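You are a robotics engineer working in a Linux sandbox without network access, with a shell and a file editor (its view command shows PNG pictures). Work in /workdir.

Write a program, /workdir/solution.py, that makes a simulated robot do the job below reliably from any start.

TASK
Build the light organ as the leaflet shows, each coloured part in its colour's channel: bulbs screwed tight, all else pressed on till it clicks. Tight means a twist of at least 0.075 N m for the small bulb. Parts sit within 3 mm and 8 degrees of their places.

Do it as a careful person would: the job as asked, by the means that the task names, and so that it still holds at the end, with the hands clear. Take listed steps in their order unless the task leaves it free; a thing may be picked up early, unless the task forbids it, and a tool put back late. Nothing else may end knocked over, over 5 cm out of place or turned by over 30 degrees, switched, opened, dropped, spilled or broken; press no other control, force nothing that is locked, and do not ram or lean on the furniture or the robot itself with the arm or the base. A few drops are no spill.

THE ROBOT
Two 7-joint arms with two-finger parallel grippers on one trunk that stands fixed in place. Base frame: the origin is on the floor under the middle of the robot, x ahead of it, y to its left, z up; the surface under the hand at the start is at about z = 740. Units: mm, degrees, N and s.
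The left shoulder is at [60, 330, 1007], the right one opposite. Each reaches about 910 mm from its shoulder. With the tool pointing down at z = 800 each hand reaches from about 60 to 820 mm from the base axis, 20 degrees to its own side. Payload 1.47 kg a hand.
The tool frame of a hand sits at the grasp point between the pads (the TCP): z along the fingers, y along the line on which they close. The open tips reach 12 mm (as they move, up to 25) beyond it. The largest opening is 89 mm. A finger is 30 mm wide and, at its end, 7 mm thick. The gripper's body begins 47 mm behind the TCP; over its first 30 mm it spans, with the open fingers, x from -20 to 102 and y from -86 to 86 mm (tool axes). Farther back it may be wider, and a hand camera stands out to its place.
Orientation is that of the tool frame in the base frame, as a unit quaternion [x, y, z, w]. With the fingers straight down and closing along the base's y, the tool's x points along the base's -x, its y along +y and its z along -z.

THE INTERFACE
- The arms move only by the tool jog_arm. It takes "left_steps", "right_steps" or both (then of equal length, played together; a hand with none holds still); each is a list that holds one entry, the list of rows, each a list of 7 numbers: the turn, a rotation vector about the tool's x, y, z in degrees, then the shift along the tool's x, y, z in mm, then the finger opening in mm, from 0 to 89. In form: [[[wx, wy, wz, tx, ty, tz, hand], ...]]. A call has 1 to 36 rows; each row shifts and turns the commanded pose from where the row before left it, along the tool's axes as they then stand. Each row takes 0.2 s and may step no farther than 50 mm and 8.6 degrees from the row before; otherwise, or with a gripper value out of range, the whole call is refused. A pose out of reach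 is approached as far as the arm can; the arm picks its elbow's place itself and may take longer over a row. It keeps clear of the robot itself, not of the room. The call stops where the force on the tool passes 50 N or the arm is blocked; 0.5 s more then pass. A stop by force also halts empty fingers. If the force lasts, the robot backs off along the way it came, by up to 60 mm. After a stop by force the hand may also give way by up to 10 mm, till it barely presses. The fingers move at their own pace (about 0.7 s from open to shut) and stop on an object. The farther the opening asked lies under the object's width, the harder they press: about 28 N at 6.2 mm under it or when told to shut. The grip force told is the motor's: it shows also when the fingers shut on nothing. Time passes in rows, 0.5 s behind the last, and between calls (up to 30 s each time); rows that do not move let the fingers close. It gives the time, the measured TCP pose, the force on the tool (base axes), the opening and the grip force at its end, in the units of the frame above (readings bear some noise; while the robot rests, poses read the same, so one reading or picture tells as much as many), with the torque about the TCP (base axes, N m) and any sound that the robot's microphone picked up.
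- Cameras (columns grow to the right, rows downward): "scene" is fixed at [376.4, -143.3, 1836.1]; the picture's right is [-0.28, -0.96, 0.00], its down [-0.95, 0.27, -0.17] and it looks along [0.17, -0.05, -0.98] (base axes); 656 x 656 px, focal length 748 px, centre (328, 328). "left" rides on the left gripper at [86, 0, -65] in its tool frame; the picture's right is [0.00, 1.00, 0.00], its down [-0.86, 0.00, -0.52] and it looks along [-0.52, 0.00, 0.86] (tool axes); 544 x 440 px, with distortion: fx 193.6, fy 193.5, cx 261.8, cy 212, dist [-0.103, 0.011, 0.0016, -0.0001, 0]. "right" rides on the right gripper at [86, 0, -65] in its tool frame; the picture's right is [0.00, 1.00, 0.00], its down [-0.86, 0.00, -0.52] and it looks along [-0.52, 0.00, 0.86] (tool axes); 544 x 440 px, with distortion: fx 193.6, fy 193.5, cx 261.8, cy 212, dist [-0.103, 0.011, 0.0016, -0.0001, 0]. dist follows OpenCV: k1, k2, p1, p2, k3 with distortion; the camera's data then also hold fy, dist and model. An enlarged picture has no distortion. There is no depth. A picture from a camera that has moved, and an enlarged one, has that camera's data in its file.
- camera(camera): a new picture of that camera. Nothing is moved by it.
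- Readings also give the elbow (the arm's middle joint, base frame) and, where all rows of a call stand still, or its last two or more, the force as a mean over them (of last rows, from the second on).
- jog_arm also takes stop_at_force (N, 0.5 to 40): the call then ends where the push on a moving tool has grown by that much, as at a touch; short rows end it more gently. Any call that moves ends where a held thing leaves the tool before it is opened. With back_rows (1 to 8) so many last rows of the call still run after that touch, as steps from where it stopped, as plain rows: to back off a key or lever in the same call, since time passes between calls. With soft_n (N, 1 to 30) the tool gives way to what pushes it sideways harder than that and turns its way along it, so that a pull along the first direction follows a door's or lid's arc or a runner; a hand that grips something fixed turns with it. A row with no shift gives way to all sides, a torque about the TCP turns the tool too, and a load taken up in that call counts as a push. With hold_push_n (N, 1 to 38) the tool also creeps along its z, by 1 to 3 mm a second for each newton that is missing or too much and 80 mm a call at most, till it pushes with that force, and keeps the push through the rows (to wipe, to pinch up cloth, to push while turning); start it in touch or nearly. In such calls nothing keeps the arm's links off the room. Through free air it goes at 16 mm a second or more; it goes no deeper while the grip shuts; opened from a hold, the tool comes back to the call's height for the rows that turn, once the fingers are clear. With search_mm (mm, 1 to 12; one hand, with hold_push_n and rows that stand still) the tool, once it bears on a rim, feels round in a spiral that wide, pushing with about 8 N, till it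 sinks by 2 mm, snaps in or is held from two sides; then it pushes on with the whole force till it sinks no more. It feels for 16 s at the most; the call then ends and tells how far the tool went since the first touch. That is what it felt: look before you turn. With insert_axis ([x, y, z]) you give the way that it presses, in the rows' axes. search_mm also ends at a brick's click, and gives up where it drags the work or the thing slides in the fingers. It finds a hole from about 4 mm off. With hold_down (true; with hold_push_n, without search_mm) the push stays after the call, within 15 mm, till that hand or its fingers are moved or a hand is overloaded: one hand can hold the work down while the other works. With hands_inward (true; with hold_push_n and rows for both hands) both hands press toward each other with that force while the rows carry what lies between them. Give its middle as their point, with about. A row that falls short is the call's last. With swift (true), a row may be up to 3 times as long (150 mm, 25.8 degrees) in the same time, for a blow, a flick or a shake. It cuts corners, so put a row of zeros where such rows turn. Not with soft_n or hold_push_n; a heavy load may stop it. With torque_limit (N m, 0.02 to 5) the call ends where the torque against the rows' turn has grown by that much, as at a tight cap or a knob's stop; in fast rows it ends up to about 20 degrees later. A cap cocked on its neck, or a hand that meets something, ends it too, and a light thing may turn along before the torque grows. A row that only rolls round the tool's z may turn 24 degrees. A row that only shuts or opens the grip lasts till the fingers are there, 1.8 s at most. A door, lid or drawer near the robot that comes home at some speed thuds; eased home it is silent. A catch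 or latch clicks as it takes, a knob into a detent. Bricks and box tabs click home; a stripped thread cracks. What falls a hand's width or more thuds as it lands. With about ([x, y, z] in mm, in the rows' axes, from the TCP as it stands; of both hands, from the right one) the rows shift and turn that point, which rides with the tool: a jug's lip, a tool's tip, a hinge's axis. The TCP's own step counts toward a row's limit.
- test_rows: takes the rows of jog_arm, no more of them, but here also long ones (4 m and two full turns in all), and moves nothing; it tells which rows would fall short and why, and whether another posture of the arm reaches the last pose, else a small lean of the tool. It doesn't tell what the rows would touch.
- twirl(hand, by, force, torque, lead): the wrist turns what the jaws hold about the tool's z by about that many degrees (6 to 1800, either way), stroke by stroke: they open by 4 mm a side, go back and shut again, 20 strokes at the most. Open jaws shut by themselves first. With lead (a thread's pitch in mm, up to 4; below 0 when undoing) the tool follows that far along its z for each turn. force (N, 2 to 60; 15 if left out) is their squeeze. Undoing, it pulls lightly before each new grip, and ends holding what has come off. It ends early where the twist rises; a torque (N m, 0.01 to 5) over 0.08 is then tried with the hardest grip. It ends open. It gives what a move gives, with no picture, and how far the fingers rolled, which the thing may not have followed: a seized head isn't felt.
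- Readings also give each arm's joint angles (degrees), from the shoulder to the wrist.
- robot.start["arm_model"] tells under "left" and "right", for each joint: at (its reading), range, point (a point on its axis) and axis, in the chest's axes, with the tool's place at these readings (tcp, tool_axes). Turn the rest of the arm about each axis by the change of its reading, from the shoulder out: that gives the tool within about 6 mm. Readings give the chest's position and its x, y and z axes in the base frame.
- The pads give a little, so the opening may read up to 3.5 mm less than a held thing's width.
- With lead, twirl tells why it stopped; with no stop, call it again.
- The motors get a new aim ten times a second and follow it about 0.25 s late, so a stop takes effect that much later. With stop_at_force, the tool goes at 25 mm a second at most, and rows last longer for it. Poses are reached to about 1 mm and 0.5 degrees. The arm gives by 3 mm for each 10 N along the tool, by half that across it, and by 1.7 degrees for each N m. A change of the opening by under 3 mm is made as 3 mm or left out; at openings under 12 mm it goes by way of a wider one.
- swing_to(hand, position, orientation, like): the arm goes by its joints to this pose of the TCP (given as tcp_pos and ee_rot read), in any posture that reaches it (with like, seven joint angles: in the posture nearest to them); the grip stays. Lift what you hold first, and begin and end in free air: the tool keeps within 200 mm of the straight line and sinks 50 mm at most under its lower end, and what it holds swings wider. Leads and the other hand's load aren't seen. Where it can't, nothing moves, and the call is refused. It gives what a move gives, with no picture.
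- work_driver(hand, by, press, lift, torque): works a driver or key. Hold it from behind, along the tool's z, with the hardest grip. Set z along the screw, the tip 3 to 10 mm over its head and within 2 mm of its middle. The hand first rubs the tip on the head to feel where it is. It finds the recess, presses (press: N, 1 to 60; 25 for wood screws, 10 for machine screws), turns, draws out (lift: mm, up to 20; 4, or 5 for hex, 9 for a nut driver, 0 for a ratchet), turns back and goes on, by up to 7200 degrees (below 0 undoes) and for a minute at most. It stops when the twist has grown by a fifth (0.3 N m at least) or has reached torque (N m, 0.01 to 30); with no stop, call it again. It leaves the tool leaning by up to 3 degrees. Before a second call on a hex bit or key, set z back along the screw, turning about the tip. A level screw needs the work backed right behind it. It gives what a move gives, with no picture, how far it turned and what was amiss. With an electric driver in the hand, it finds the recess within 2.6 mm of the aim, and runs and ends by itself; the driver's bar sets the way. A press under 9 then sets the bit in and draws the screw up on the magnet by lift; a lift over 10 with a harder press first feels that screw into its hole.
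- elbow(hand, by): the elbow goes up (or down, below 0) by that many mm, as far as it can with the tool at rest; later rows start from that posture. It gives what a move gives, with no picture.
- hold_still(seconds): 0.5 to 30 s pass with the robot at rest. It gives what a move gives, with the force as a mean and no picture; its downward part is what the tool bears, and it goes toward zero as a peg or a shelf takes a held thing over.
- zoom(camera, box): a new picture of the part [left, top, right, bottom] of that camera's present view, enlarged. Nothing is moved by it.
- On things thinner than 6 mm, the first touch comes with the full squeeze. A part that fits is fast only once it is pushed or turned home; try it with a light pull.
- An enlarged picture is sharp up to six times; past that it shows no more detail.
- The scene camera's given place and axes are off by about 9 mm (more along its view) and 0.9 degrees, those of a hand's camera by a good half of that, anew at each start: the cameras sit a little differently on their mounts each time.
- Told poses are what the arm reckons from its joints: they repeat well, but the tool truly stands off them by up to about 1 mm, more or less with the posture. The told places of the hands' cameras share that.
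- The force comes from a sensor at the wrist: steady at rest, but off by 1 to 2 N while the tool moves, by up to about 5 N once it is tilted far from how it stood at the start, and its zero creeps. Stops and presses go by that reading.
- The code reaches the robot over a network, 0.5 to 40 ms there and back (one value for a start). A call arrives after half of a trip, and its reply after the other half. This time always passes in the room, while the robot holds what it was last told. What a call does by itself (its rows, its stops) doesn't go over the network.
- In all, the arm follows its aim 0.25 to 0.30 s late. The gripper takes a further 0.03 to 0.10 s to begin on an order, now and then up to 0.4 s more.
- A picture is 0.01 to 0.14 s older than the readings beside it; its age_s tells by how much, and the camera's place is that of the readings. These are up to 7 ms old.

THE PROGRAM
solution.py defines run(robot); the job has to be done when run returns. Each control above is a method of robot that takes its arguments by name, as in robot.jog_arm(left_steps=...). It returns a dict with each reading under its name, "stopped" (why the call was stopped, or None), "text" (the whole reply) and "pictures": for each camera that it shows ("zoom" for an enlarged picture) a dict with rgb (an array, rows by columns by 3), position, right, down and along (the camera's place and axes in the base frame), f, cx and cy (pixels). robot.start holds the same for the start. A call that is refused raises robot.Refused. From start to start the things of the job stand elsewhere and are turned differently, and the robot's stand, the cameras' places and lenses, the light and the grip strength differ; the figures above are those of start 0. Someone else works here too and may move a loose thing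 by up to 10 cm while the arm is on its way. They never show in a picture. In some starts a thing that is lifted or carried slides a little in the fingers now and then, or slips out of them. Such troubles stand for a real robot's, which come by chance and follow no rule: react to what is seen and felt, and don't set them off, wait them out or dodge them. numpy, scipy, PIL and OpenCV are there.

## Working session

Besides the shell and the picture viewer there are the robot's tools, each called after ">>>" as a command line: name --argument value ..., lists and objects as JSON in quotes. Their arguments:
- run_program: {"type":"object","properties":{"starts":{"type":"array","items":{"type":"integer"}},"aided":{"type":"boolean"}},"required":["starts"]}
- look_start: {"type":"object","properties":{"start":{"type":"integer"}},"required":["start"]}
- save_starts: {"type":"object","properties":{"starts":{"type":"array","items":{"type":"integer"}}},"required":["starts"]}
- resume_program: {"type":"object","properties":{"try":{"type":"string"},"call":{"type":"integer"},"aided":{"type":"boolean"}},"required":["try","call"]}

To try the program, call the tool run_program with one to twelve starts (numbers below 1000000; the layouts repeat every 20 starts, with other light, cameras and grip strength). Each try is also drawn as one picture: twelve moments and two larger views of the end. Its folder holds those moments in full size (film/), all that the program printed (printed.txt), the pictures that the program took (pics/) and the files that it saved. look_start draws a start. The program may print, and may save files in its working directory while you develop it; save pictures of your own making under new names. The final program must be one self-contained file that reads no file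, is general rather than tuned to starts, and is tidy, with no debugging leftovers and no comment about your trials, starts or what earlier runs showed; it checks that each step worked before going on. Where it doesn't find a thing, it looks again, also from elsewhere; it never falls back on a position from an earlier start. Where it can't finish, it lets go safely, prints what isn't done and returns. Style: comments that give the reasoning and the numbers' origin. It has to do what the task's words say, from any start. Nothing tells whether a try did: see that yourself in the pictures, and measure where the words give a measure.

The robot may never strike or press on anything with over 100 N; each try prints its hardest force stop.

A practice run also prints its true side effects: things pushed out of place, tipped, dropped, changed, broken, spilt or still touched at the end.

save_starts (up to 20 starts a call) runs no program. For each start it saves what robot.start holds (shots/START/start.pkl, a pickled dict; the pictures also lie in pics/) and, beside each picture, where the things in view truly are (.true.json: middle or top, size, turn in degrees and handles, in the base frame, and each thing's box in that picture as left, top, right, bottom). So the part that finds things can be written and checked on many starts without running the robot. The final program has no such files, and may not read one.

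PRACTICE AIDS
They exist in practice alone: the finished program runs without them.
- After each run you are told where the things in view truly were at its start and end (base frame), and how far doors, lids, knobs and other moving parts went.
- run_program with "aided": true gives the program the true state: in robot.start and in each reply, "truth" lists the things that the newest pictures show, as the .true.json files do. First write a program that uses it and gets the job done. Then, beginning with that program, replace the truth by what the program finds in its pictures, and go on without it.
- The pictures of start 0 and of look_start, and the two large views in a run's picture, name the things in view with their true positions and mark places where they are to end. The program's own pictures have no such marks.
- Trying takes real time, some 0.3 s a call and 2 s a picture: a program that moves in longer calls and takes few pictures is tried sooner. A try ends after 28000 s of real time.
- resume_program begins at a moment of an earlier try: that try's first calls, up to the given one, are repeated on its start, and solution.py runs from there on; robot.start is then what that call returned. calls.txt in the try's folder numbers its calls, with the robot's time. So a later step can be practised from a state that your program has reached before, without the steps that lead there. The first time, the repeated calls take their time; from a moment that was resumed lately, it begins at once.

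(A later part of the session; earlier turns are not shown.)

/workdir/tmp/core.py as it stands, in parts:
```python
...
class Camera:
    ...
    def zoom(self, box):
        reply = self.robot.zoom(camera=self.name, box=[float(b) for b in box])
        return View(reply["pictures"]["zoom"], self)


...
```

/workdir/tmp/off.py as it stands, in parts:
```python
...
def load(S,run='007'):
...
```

View /workdir/runs/035_start2002/film.png

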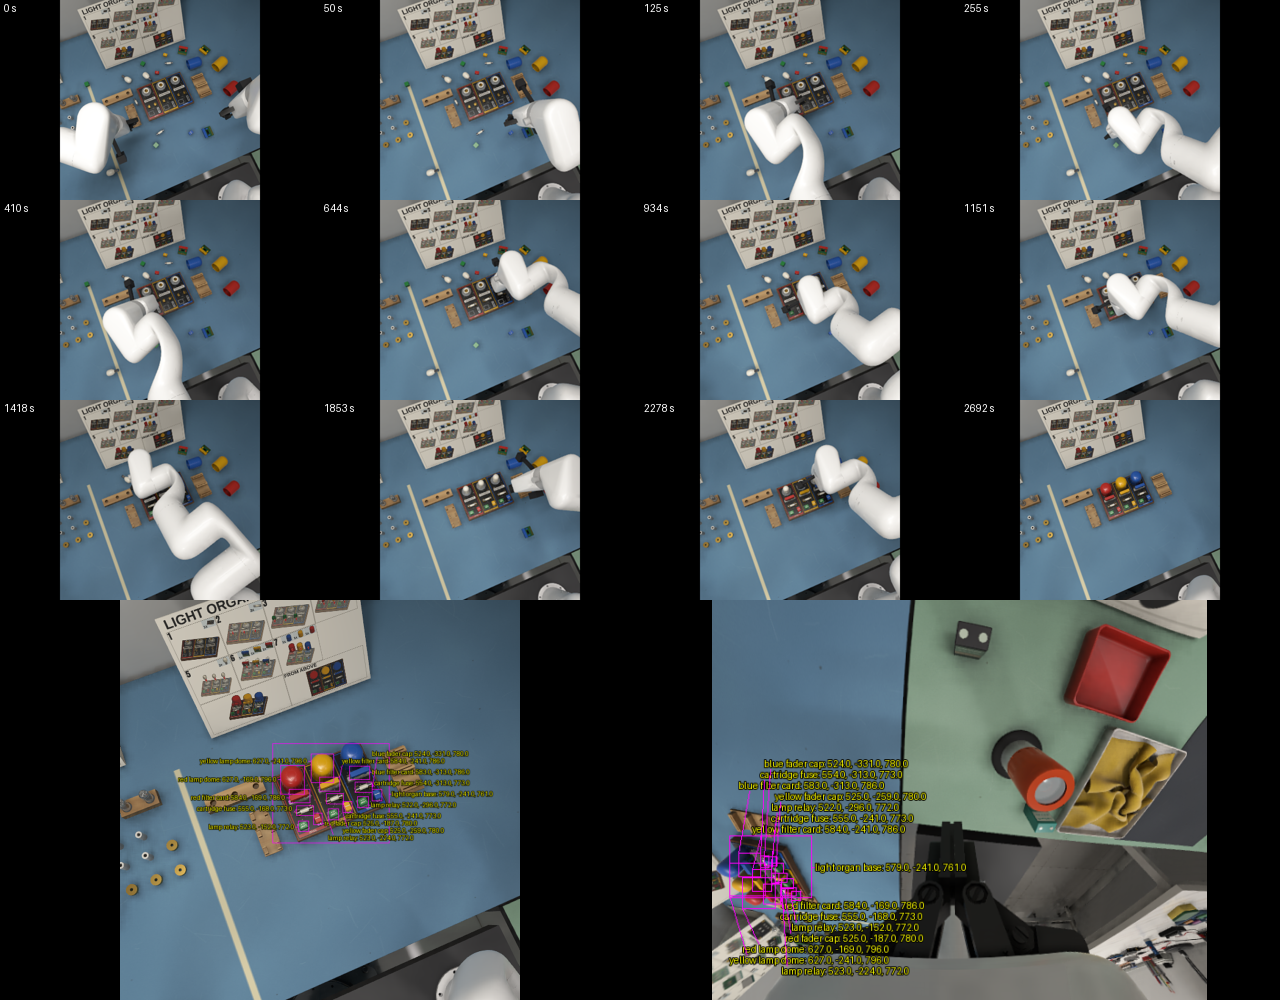

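```bash
cd /workdir && cat > tmp/chk.py <<'E'
import numpy as np
# base x y yaw | kind(colour) x y z yaw
D={2000:"398 -250 -163|Cr 468 -233 787 18|F 391 -227 773 17|R 328 -213 772 17|Kr 433 -183 780 -163|B 412 -296 792 0|Dr 481 -274 796 0|Cy 400 -255 786 17|F 459 -206 773 17|R 465 -170 772 17|Ky 364 -204 780 -163|B 481 -274 792 0|Dy 412 -296 796 0|Cb 331 -276 786 18|F 322 -249 773 -163|R 397 -192 772 17",
2001:"581 -338 -93|Cr 589 -266 786 87|F 561 -265 773 87|R 522 -391 772 -93|Kr 530 -282 780 -93|B 629 -340 791 0|Dr 633 -268 796 0|Cy 586 -338 786 87|F 557 -336 773 87|R 530 -247 772 87|Ky 526 -354 780 87|B 633 -268 792 0|Dy 629 -340 796 0|Cb 582 -410 786 -93|F 553 -409 773 87|R 526 -319 772 87",
2002:"579 -241 -90|Cr 584 -169 786 90|F 555 -168 773 90|R 523 -152 772 90|Kr 525 -187 780 -89|B 627 -169 792 0|Dr 627 -169 796 0|Cy 584 -241 786 90|F 555 -241 773 -90|R 522 -296 772 91|Ky 525 -259 780 -90|Dy 627 -241 796 0|Cb 583 -313 786 90|F 554 -313 773 -90|R 523 -224 772 90|Kb 524 -331 780 -90",
2003:"577 -239 -90|Cr 582 -167 786 90|F 553 -311 773 90|R 521 -224 772 90|Kr 523 -187 780 90|B 625 -311 791 0|Dr 625 -167 796 0|Cy 582 -239 786 90|F 553 -240 773 -90|R 521 -296 772 90|Ky 523 -259 780 -90|B 625 -167 791 0|Dy 625 -239 796 0|Cb 582 -312 787 90|F 553 -168 773 -90|R 521 -152 772 90",
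2004:"468 -213 178|Cr 540 -221 786 178|F 468 -189 773 178|R 414 -156 772 -2|Kr 523 -161 780 178|B 394 -259 792 0|Dr 538 -264 796 0|Cy 468 -219 786 -2|F 541 -192 773 178|R 558 -160 772 -2|Ky 451 -159 780 -2|B 538 -264 791 0|Dy 466 -261 796 0|Cb 396 -216 786 -2|F 397 -187 773 -2|R 486 -158 772 -2",
2005:"545 -236 -90|Cr 549 -164 787 91|F 521 -308 773 90|R 489 -292 772 90|Kr 490 -183 780 -90|B 593 -235 791 0|Dr 592 -163 796 0|Cy 550 -236 786 91|F 520 -163 774 -90|R 488 -148 772 91|Ky 491 -255 781 -89|B 593 -307 792 0|Dy 593 -235 796 0|Cb 551 -308 786 91|F 521 -235 773 90|R 489 -220 772 90",
2006:"576 -251 0|Cr 503 -246 786 1|F 503 -275 774 0|R 632 -307 772 0|Kr 523 -305 780 1|B 576 -203 792 0|Dr 504 -203 796 0|Cy 576 -246 786 1|F 575 -275 773 -180|R 560 -307 772 0|Ky 595 -305 780 -180|B 648 -203 792 0|Dy 576 -203 796 0|Cb 648 -246 786 0|F 647 -275 773 0|R 488 -307 772 0",
2007:"626 -216 -175|Cr 698 -215 787 5|F 552 -199 773 -175|R 636 -159 772 5|Kr 673 -158 780 5|B 702 -257 792 0|Dr 702 -257 796 0|Cy 626 -221 786 6|F 695 -186 773 5|R 565 -166 772 6|Ky 602 -164 780 5|B 630 -264 792 0|Dy 630 -264 796 0|Cb 554 -228 786 6|F 623 -192 773 -175|R 708 -152 772 5",
2008:"578 -241 -90|Cr 583 -169 786 90|F 553 -313 773 90|R 521 -297 772 90|Kr 524 -188 780 -90|B 626 -241 791 0|Dr 626 -169 796 0|Cy 583 -241 787 90|F 554 -169 773 90|R 522 -153 772 90|Ky 524 -260 780 -90|B 625 -313 792 0|Dy 626 -241 796 0|Cb 582 -313 786 90|F 554 -241 773 90|R 522 -225 772 90",
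2009:"432 -251 -170|Cr 504 -244 787 10|F 499 -215 773 -170|R 439 -193 772 10|Kr 475 -189 780 10|B 441 -299 792 0|Dr 512 -286 796 0|Cy 433 -256 786 10|F 428 -228 773 10|R 368 -206 772 10|Ky 404 -201 780 10|B 512 -286 792 0|Dy 441 -299 796 0|Cb 362 -269 786 9|F 357 -240 773 10|R 509 -181 772 9"}
S=dict(F=(0,-24,773),R=(-16,-56,772.2),K=(19,-54,779.7),B=(0,48,791.5),C=(0,5,786.1),D=(0,48,795.6))
for s,t in D.items():
    t=t.split('|'); bx,by,a=map(float,t[0].split()); c,sn=np.cos(np.radians(a)),np.sin(np.radians(a)); worst=wa=0; seats=set()
    for p in t[1:]:
        k,x,y,z,w=p.split(); x,y,z,w=map(float,(x,y,z,w)); v=np.array([(x-bx)*c+(y-by)*sn,-(x-bx)*sn+(y-by)*c,z])
        e={ch:np.linalg.norm(v-S[k[0]]-np.array([72*(ch-1),0,0])) for ch in (['ryb'.index(k[1])] if k[1:] else range(3))}
        ch=min(e,key=e.get); seats.add((k[0],ch)); worst=max(worst,e[ch])
        if k[0] not in 'BD': wa=max(wa,abs((w-a+90)%180-90))
    print(s,len(seats),'seats, worst %.1f mm, %.0f deg'%(worst,wa))
E
python3 tmp/chk.py; python3 - <<'E'
import cv2,glob,json,numpy as np,os
B={2000:(398,-250),2001:(581,-338),2002:(579,-241),2003:(577,-239),2004:(468,-213),2005:(545,-236),2006:(576,-251),2007:(626,-216),2008:(578,-241),2009:(432,-251)}
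top=[];low=[]
for s,b in B.items():
    r=f'runs/035_start{s}'
    def proj(j,p):
        v=np.array(p)-j['position']; return np.array([j['cx']+j['f']*(v@j['right'])/(v@j['along']),j['cy']+j['f']*(v@j['down'])/(v@j['along'])]),v@j['along']
    j=json.load(open(sorted(glob.glob(r+'/pics/*scene.json'))[0])); im=cv2.imread(sorted(glob.glob(r+'/film/11_*'))[0])
    p,d=proj(j,[*b,780]); k=int(165*j['f']/d); top.append(cv2.resize(cv2.getRectSubPix(im,(2*k,2*k),tuple(p)),(300,300),interpolation=cv2.INTER_CUBIC))
    cv2.putText(top[-1],str(s),(3,16),0,0.6,(255,255,255))
    # the base seen from straight above, before the first dome
    c=[]
    for f in sorted(glob.glob(r+'/pics/*zoom.json'),key=lambda f:int(os.path.basename(f).split('_')[0])):
        j=json.load(open(f))
        if np.linalg.norm(np.array(j['position'])-[*b,1062])<25: c.append((f,j))
    f,j=c[-3]; im=cv2.imread(f[:-4]+'png'); p,d=proj(j,[*b,780]); k=int(140*j['f']/d)
    low.append(cv2.resize(cv2.getRectSubPix(im,(2*k,2*k),tuple(p)),(300,300),interpolation=cv2.INTER_AREA))
cv2.imwrite('tmp/a.png',np.vstack([np.hstack(x) for x in (top[:5],low[:5],top[5:],low[5:])]))
E
```

```text
2000 15 seats, worst 1.2 mm, 1 deg
2001 15 seats, worst 0.8 mm, 0 deg
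2002 15 seats, worst 1.4 mm, 1 deg
2003 15 seats, worst 1.3 mm, 0 deg
2004 15 seats, worst 1.0 mm, 0 deg
2005 15 seats, worst 1.7 mm, 1 deg
2006 15 seats, worst 1.4 mm, 1 deg
2007 15 seats, worst 1.2 mm, 1 deg
2008 15 seats, worst 1.1 mm, 0 deg
2009 15 seats, worst 1.1 mm, 1 degTraceback (most recent call last):
  File "<stdin>", line 16, in <module>
IndexError: list index out of range
```

View /workdir/tmp/a.png

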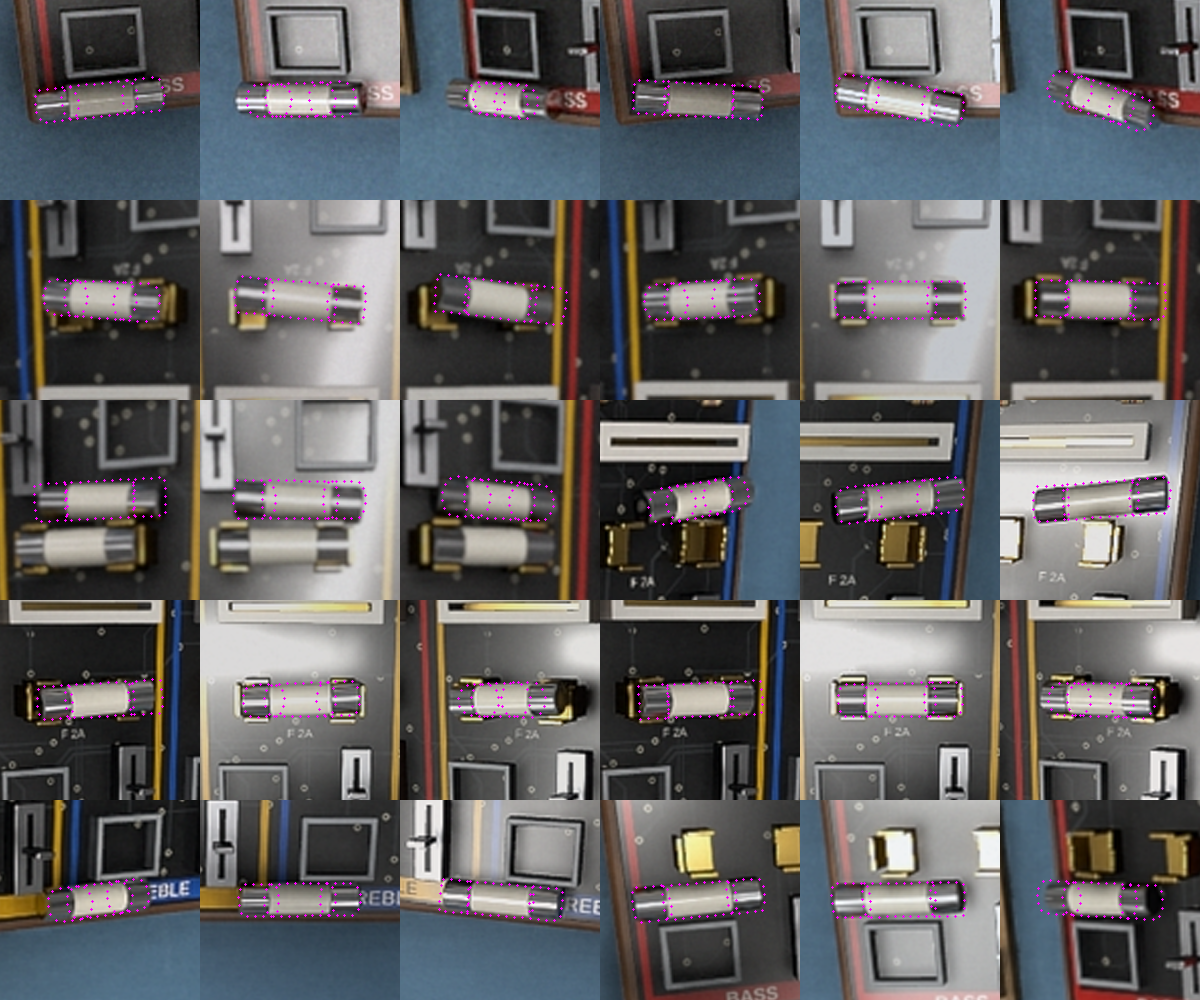

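```bash
cd /workdir && cat > tmp/endv.py <<'E'
import cv2,glob,json,numpy as np,os,sys
def montage(run,B):
  top=[];low=[]
  for s,b in B.items():
    r=f'/workdir/runs/{run}_start{s}'
    def proj(j,p):
        v=np.array(p)-j['position']; return np.array([j['cx']+j['f']*(v@j['right'])/(v@j['along']),j['cy']+j['f']*(v@j['down'])/(v@j['along'])]),v@j['along']
    j=json.load(open(sorted(glob.glob(r+'/pics/*scene.json'))[0])); im=cv2.imread(sorted(glob.glob(r+'/film/11_*'))[0])
    p,d=proj(j,[*b,780]); k=int(165*j['f']/d); top.append(cv2.resize(cv2.getRectSubPix(im,(2*k,2*k),tuple(p)),(300,300),interpolation=cv2.INTER_CUBIC))
    cv2.putText(top[-1],str(s),(3,16),0,0.6,(255,255,255))
    c=[]
    for f in sorted(glob.glob(r+'/pics/*zoom.json'),key=lambda f:int(os.path.basename(f).split('_')[0])):
        j=json.load(open(f))
        if abs(np.linalg.norm(np.array(j['position'])-[*b,762])-300)<14 and j['position'][2]>950 and j['f']<400: c.append((f,j))
    f,j=max(c[-9:-6],key=lambda x:x[1]['position'][2]); im=cv2.imread(f[:-4]+'png'); p,d=proj(j,[*b,780]); k=int(140*j['f']/d)
    low.append(cv2.resize(cv2.getRectSubPix(im,(2*k,2*k),tuple(p)),(300,300),interpolation=cv2.INTER_AREA))
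  cv2.imwrite('/workdir/tmp/b.png',np.vstack([np.hstack(x) for x in (top[:5],low[:5],top[5:],low[5:])]))
if __name__=='__main__':
  montage('035',{2000:(398,-250),2001:(581,-338),2002:(579,-241),2003:(577,-239),2004:(468,-213),2005:(545,-236),2006:(576,-251),2007:(626,-216),2008:(578,-241),2009:(432,-251)})
E
rm -f tmp/b.png; python3 tmp/endv.py; ls -la tmp/b.png; python3 - <<'E'
import glob,json,os
for f in sorted(glob.glob('/workdir/runs/035_start2000/pics/*zoom.json'),key=lambda f:int(os.path.basename(f).split('_')[0]))[-12:]:
    j=json.load(open(f)); print(os.path.basename(f),j['position'],round(j['f']))
E
```

```text
1128_zoom.json [438.5, -375.9, 904.8] 397
1147_zoom.json [514.4, -211.4, 1036.0] 445
1149_zoom.json [397.7, -247.9, 1061.9] 445
1151_zoom.json [281.6, -283.9, 1035.9] 445
1154_zoom.json [844.6, -517.3, 937.4] 667
1168_zoom.json [466.1, 64.7, 908.8] 685
1178_zoom.json [485.2, -81.2, 953.0] 592
1186_zoom.json [400.2, 187.5, 995.1] 798
1187_zoom.json [485.2, -41.3, 915.0] 382
1191_zoom.json [369.8, -396.9, 948.8] 300
1194_zoom.json [368.6, -397.8, 903.8] 185
1195_zoom.json [368.6, -397.8, 903.8] 392Traceback (most recent call last):
  File "/workdir/tmp/endv.py", line 19, in <module>
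    montage('035',{2000:(398,-250),2001:(581,-338),2002:(579,-241),2003:(577,-239),2004:(468,-213),2005:(545,-236),2006:(576,-251),2007:(626,-216),2008:(578,-241),2009:(432,-251)})
    ~~~~~~~^^^^^^^^^^^^^^^^^^^^^^^^^^^^^^^^^^^^^^^^^^^^^^^^^^^^^^^^^^^^^^^^^^^^^^^^^^^^^^^^^^^^^^^^^^^^^^^^^^^^^^^^^^^^^^^^^^^^^^^^^^^^^^^^^^^^^^^^^^^^^^^^^^^^^^^^^^^^^^^^^^^^^^^^^
  File "/workdir/tmp/endv.py", line 15, in montage
    f,j=max(c[-9:-6],key=lambda x:x[1]['position'][2]); im=cv2.imread(f[:-4]+'png'); p,d=proj(j,[*b,780]); k=int(140*j['f']/d)
        ~~~^^^^^^^^^^^^^^^^^^^^^^^^^^^^^^^^^^^^^^^^^^^
ValueError: max() iterable argument is empty
ls: cannot access 'tmp/b.png': No such file or directory
```

```bash
cd /workdir && sed -i "s/j\['f'\]<400/abs(j['f']-445)<25/" tmp/endv.py && python3 tmp/endv.py; ls -la tmp/b.png
```

```text
-rw-r--r-- 1 agent agent 2030525 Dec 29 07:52 tmp/b.png
```

View /workdir/tmp/b.png

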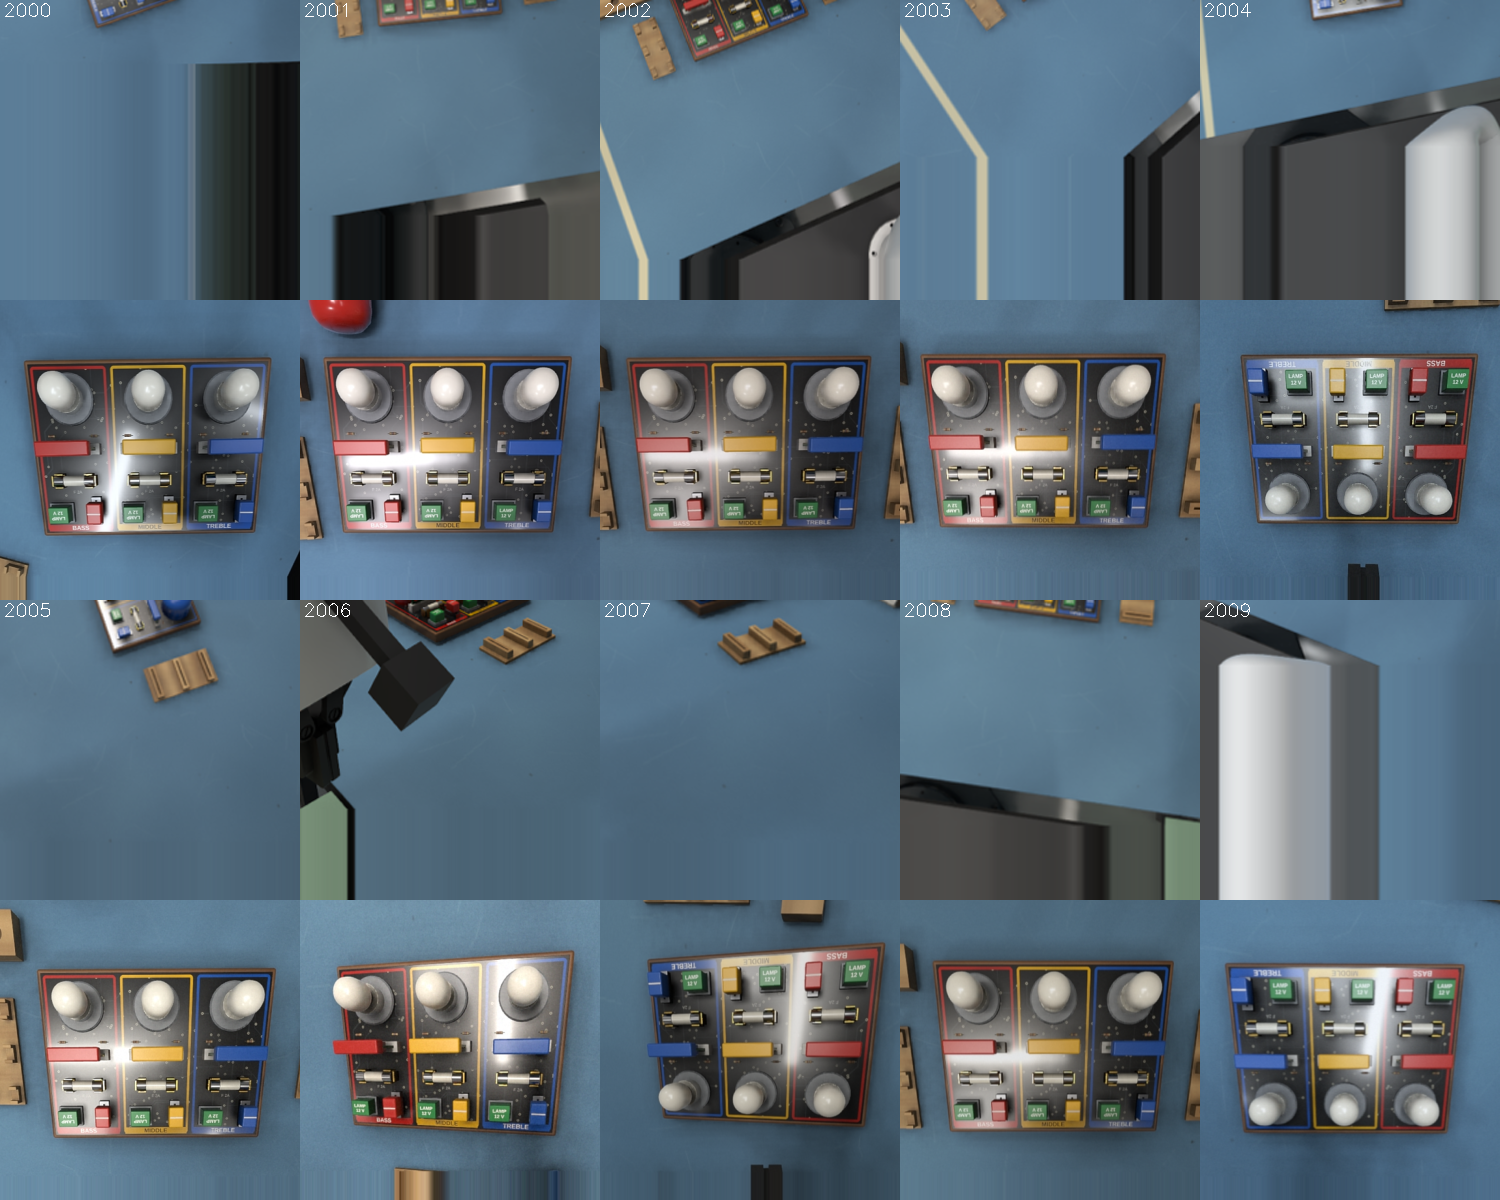

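```bash
cd /workdir && md5sum solution.py && ls runs | tail -15 && ls runs/035_start2000 runs/035_start2000/film && python3 -c "
from PIL import Image
import glob
for f in sorted(glob.glob('runs/035_start2000/film/*')): print(f, Image.open(f).size)
" && cat tmp/endv.py
```

```text
6ae878e1f38f32c19c0fa446d14d3b76  solution.py
033_start33
034_start23
034_start28
034_start29
034_start31
035_start2000
035_start2001
035_start2002
035_start2003
035_start2004
035_start2005
035_start2006
035_start2007
035_start2008
035_start2009
runs/035_start2000:
calls.txt
film
film.png
pics
printed.txt
solution.py

runs/035_start2000/film:
00_0s.png
01_50s.png
02_128s.png
03_180s.png
04_287s.png
05_444s.png
06_686s.png
07_895s.png
08_1163s.png
09_1459s.png
10_1795s.png
11_2138s.png
runs/035_start2000/film/00_0s.png (640, 400)
runs/035_start2000/film/01_50s.png (640, 400)
runs/035_start2000/film/02_128s.png (640, 400)
runs/035_start2000/film/03_180s.png (640, 400)
runs/035_start2000/film/04_287s.png (640, 400)
runs/035_start2000/film/05_444s.png (640, 400)
runs/035_start2000/film/06_686s.png (640, 400)
runs/035_start2000/film/07_895s.png (640, 400)
runs/035_start2000/film/08_1163s.png (640, 400)
runs/035_start2000/film/09_1459s.png (640, 400)
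runs/035_start2000/film/10_1795s.png (640, 400)
runs/035_start2000/film/11_2138s.png (640, 400)
import cv2,glob,json,numpy as np,os,sys
def montage(run,B):
  top=[];low=[]
  for s,b in B.items():
    r=f'/workdir/runs/{run}_start{s}'
    def proj(j,p):
        v=np.array(p)-j['position']; return np.array([j['cx']+j['f']*(v@j['right'])/(v@j['along']),j['cy']+j['f']*(v@j['down'])/(v@j['along'])]),v@j['along']
    j=json.load(open(sorted(glob.glob(r+'/pics/*scene.json'))[0])); im=cv2.imread(sorted(glob.glob(r+'/film/11_*'))[0])
    p,d=proj(j,[*b,780]); k=int(165*j['f']/d); top.append(cv2.resize(cv2.getRectSubPix(im,(2*k,2*k),tuple(p)),(300,300),interpolation=cv2.INTER_CUBIC))
    cv2.putText(top[-1],str(s),(3,16),0,0.6,(255,255,255))
    c=[]
    for f in sorted(glob.glob(r+'/pics/*zoom.json'),key=lambda f:int(os.path.basename(f).split('_')[0])):
        j=json.load(open(f))
        if abs(np.linalg.norm(np.array(j['position'])-[*b,762])-300)<14 and j['position'][2]>950 and abs(j['f']-445)<25: c.append((f,j))
    f,j=max(c[-9:-6],key=lambda x:x[1]['position'][2]); im=cv2.imread(f[:-4]+'png'); p,d=proj(j,[*b,780]); k=int(140*j['f']/d)
    low.append(cv2.resize(cv2.getRectSubPix(im,(2*k,2*k),tuple(p)),(300,300),interpolation=cv2.INTER_AREA))
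  cv2.imwrite('/workdir/tmp/b.png',np.vstack([np.hstack(x) for x in (top[:5],low[:5],top[5:],low[5:])]))
if __name__=='__main__':
  montage('035',{2000:(398,-250),2001:(581,-338),2002:(579,-241),2003:(577,-239),2004:(468,-213),2005:(545,-236),2006:(576,-251),2007:(626,-216),2008:(578,-241),2009:(432,-251)})
```

```bash
cd /workdir && python3 -c "
import cv2,glob,numpy as np
ims=[]
for s in range(2000,2010):
    im=cv2.imread(sorted(glob.glob(f'runs/035_start{s}/film/11_*'))[0]); cv2.putText(im,str(s),(5,22),0,0.8,(255,255,255),2); ims.append(im)
ims+= [np.zeros_like(ims[0])]*2
cv2.imwrite('tmp/e1.png',np.vstack([np.hstack(ims[i:i+2]) for i in (0,2,4)]))
cv2.imwrite('tmp/e2.png',np.vstack([np.hstack(ims[i:i+2]) for i in (6,8)]))
from PIL import Image
print(Image.open('runs/035_start2000/film.png').size)
"
```

```text
(1280, 1000)
```

View /workdir/tmp/e1.png

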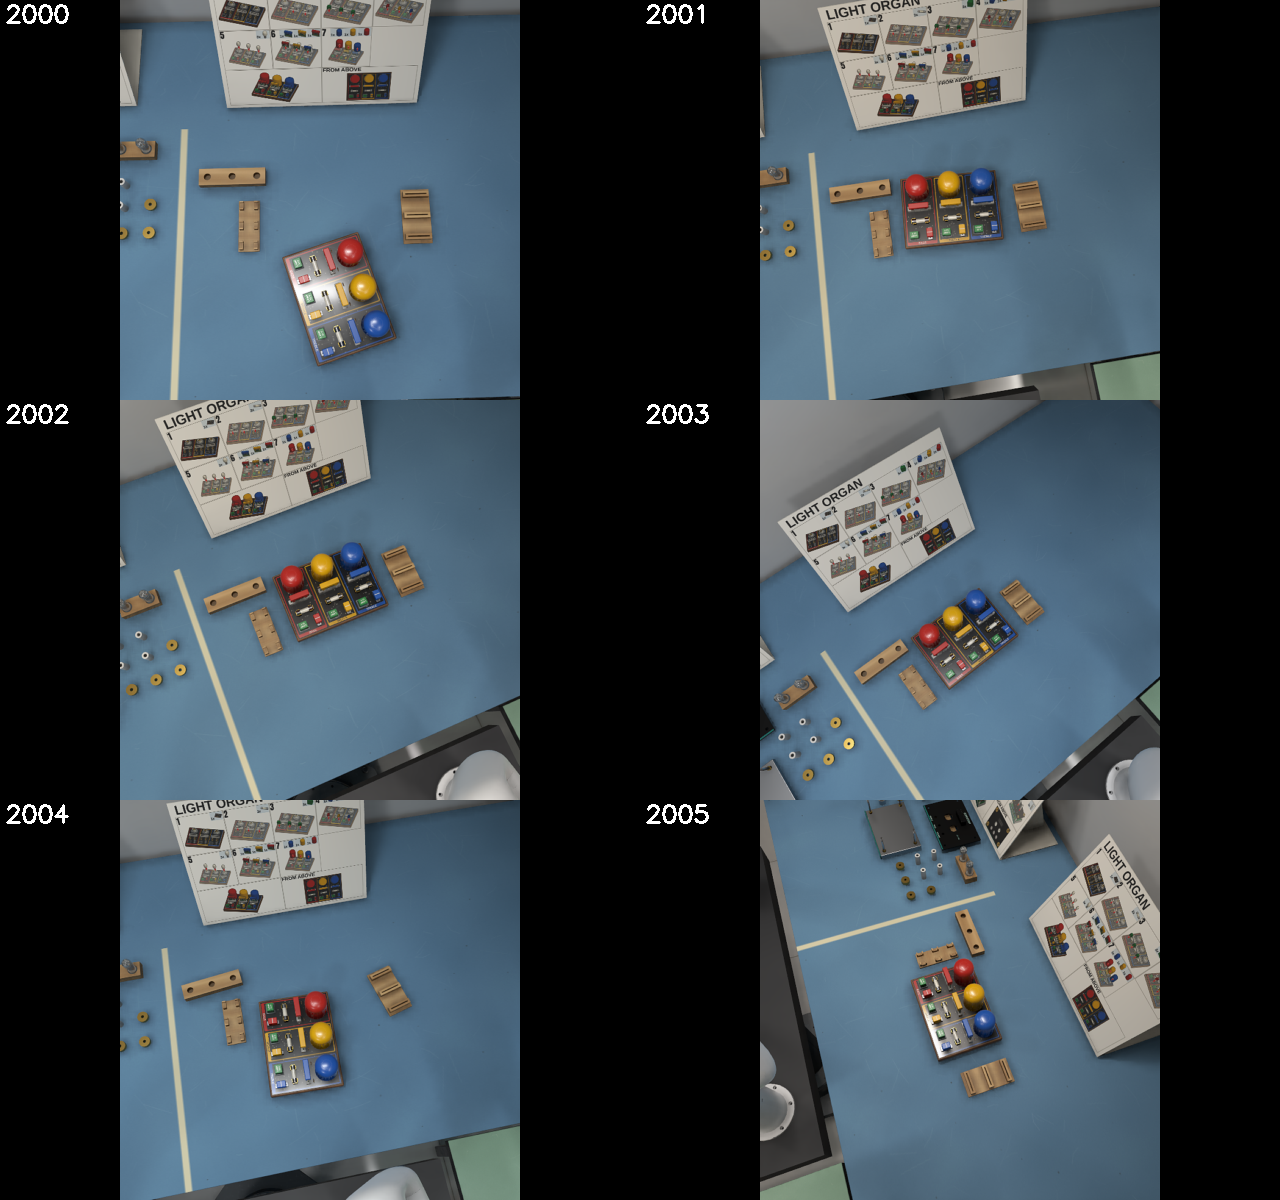

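View /workdir/runs/035_start2000/film.png

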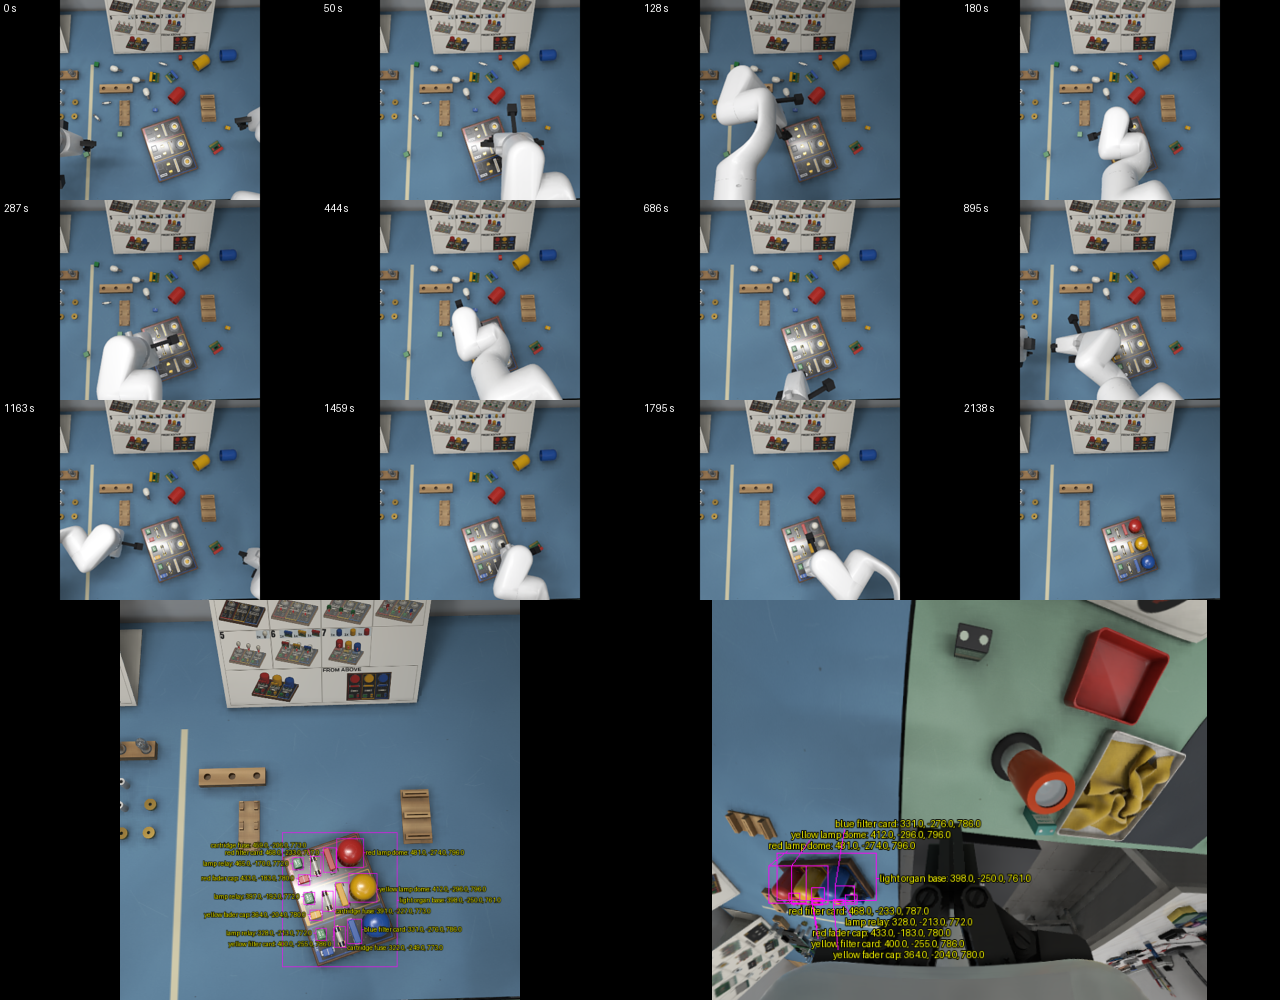

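View /workdir/tmp/e2.png

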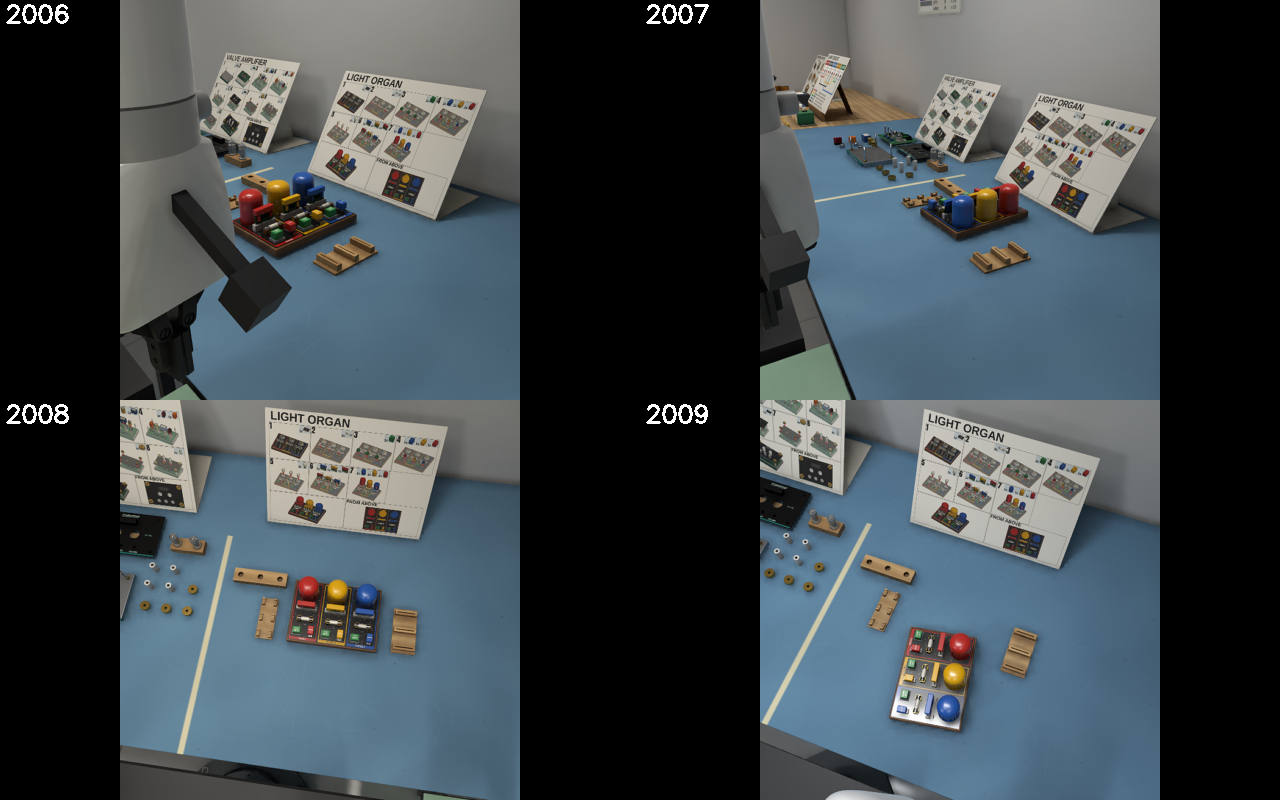

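```bash
cd /workdir && for s in 2000 2001 2002 2003 2004 2005 2006 2007 2008 2009; do echo "== $s"; cmp runs/035_start$s/solution.py solution.py && cat runs/035_start$s/printed.txt | tail -15; done; wc solution.py
```

```text
== 2000
The light organ is built.
== 2001
The light organ is built.
== 2002
The fuse of the red channel: the fingers met something on their way down
The fuse of the yellow channel: the fingers met something on their way down
The fuse of the blue channel: the fingers met something on their way down
The filter card of the yellow channel: it has slipped out of the fingers
The light organ is built.
== 2003
The fuse of the red channel: the fingers closed to 0.0 mm instead of 38
The light organ is built.
== 2004
The bulb of the red channel: the fingers closed to 0.0 mm instead of 26
The filter card of the red channel: it has slipped out of the fingers
The filter card of the yellow channel: it has slipped out of the fingers
The light organ is built.
== 2005
The light organ is built.
== 2006
The light organ is built.
== 2007
The fuse of the red channel: the fingers closed to 0.0 mm instead of 38
The light organ is built.
== 2008
The light organ is built.
== 2009
The filter card of the yellow channel: it has slipped out of the fingers
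The filter card of the blue channel: it has slipped out of the fingers
The light organ is built.
  2220  13996 111408 solution.py
```

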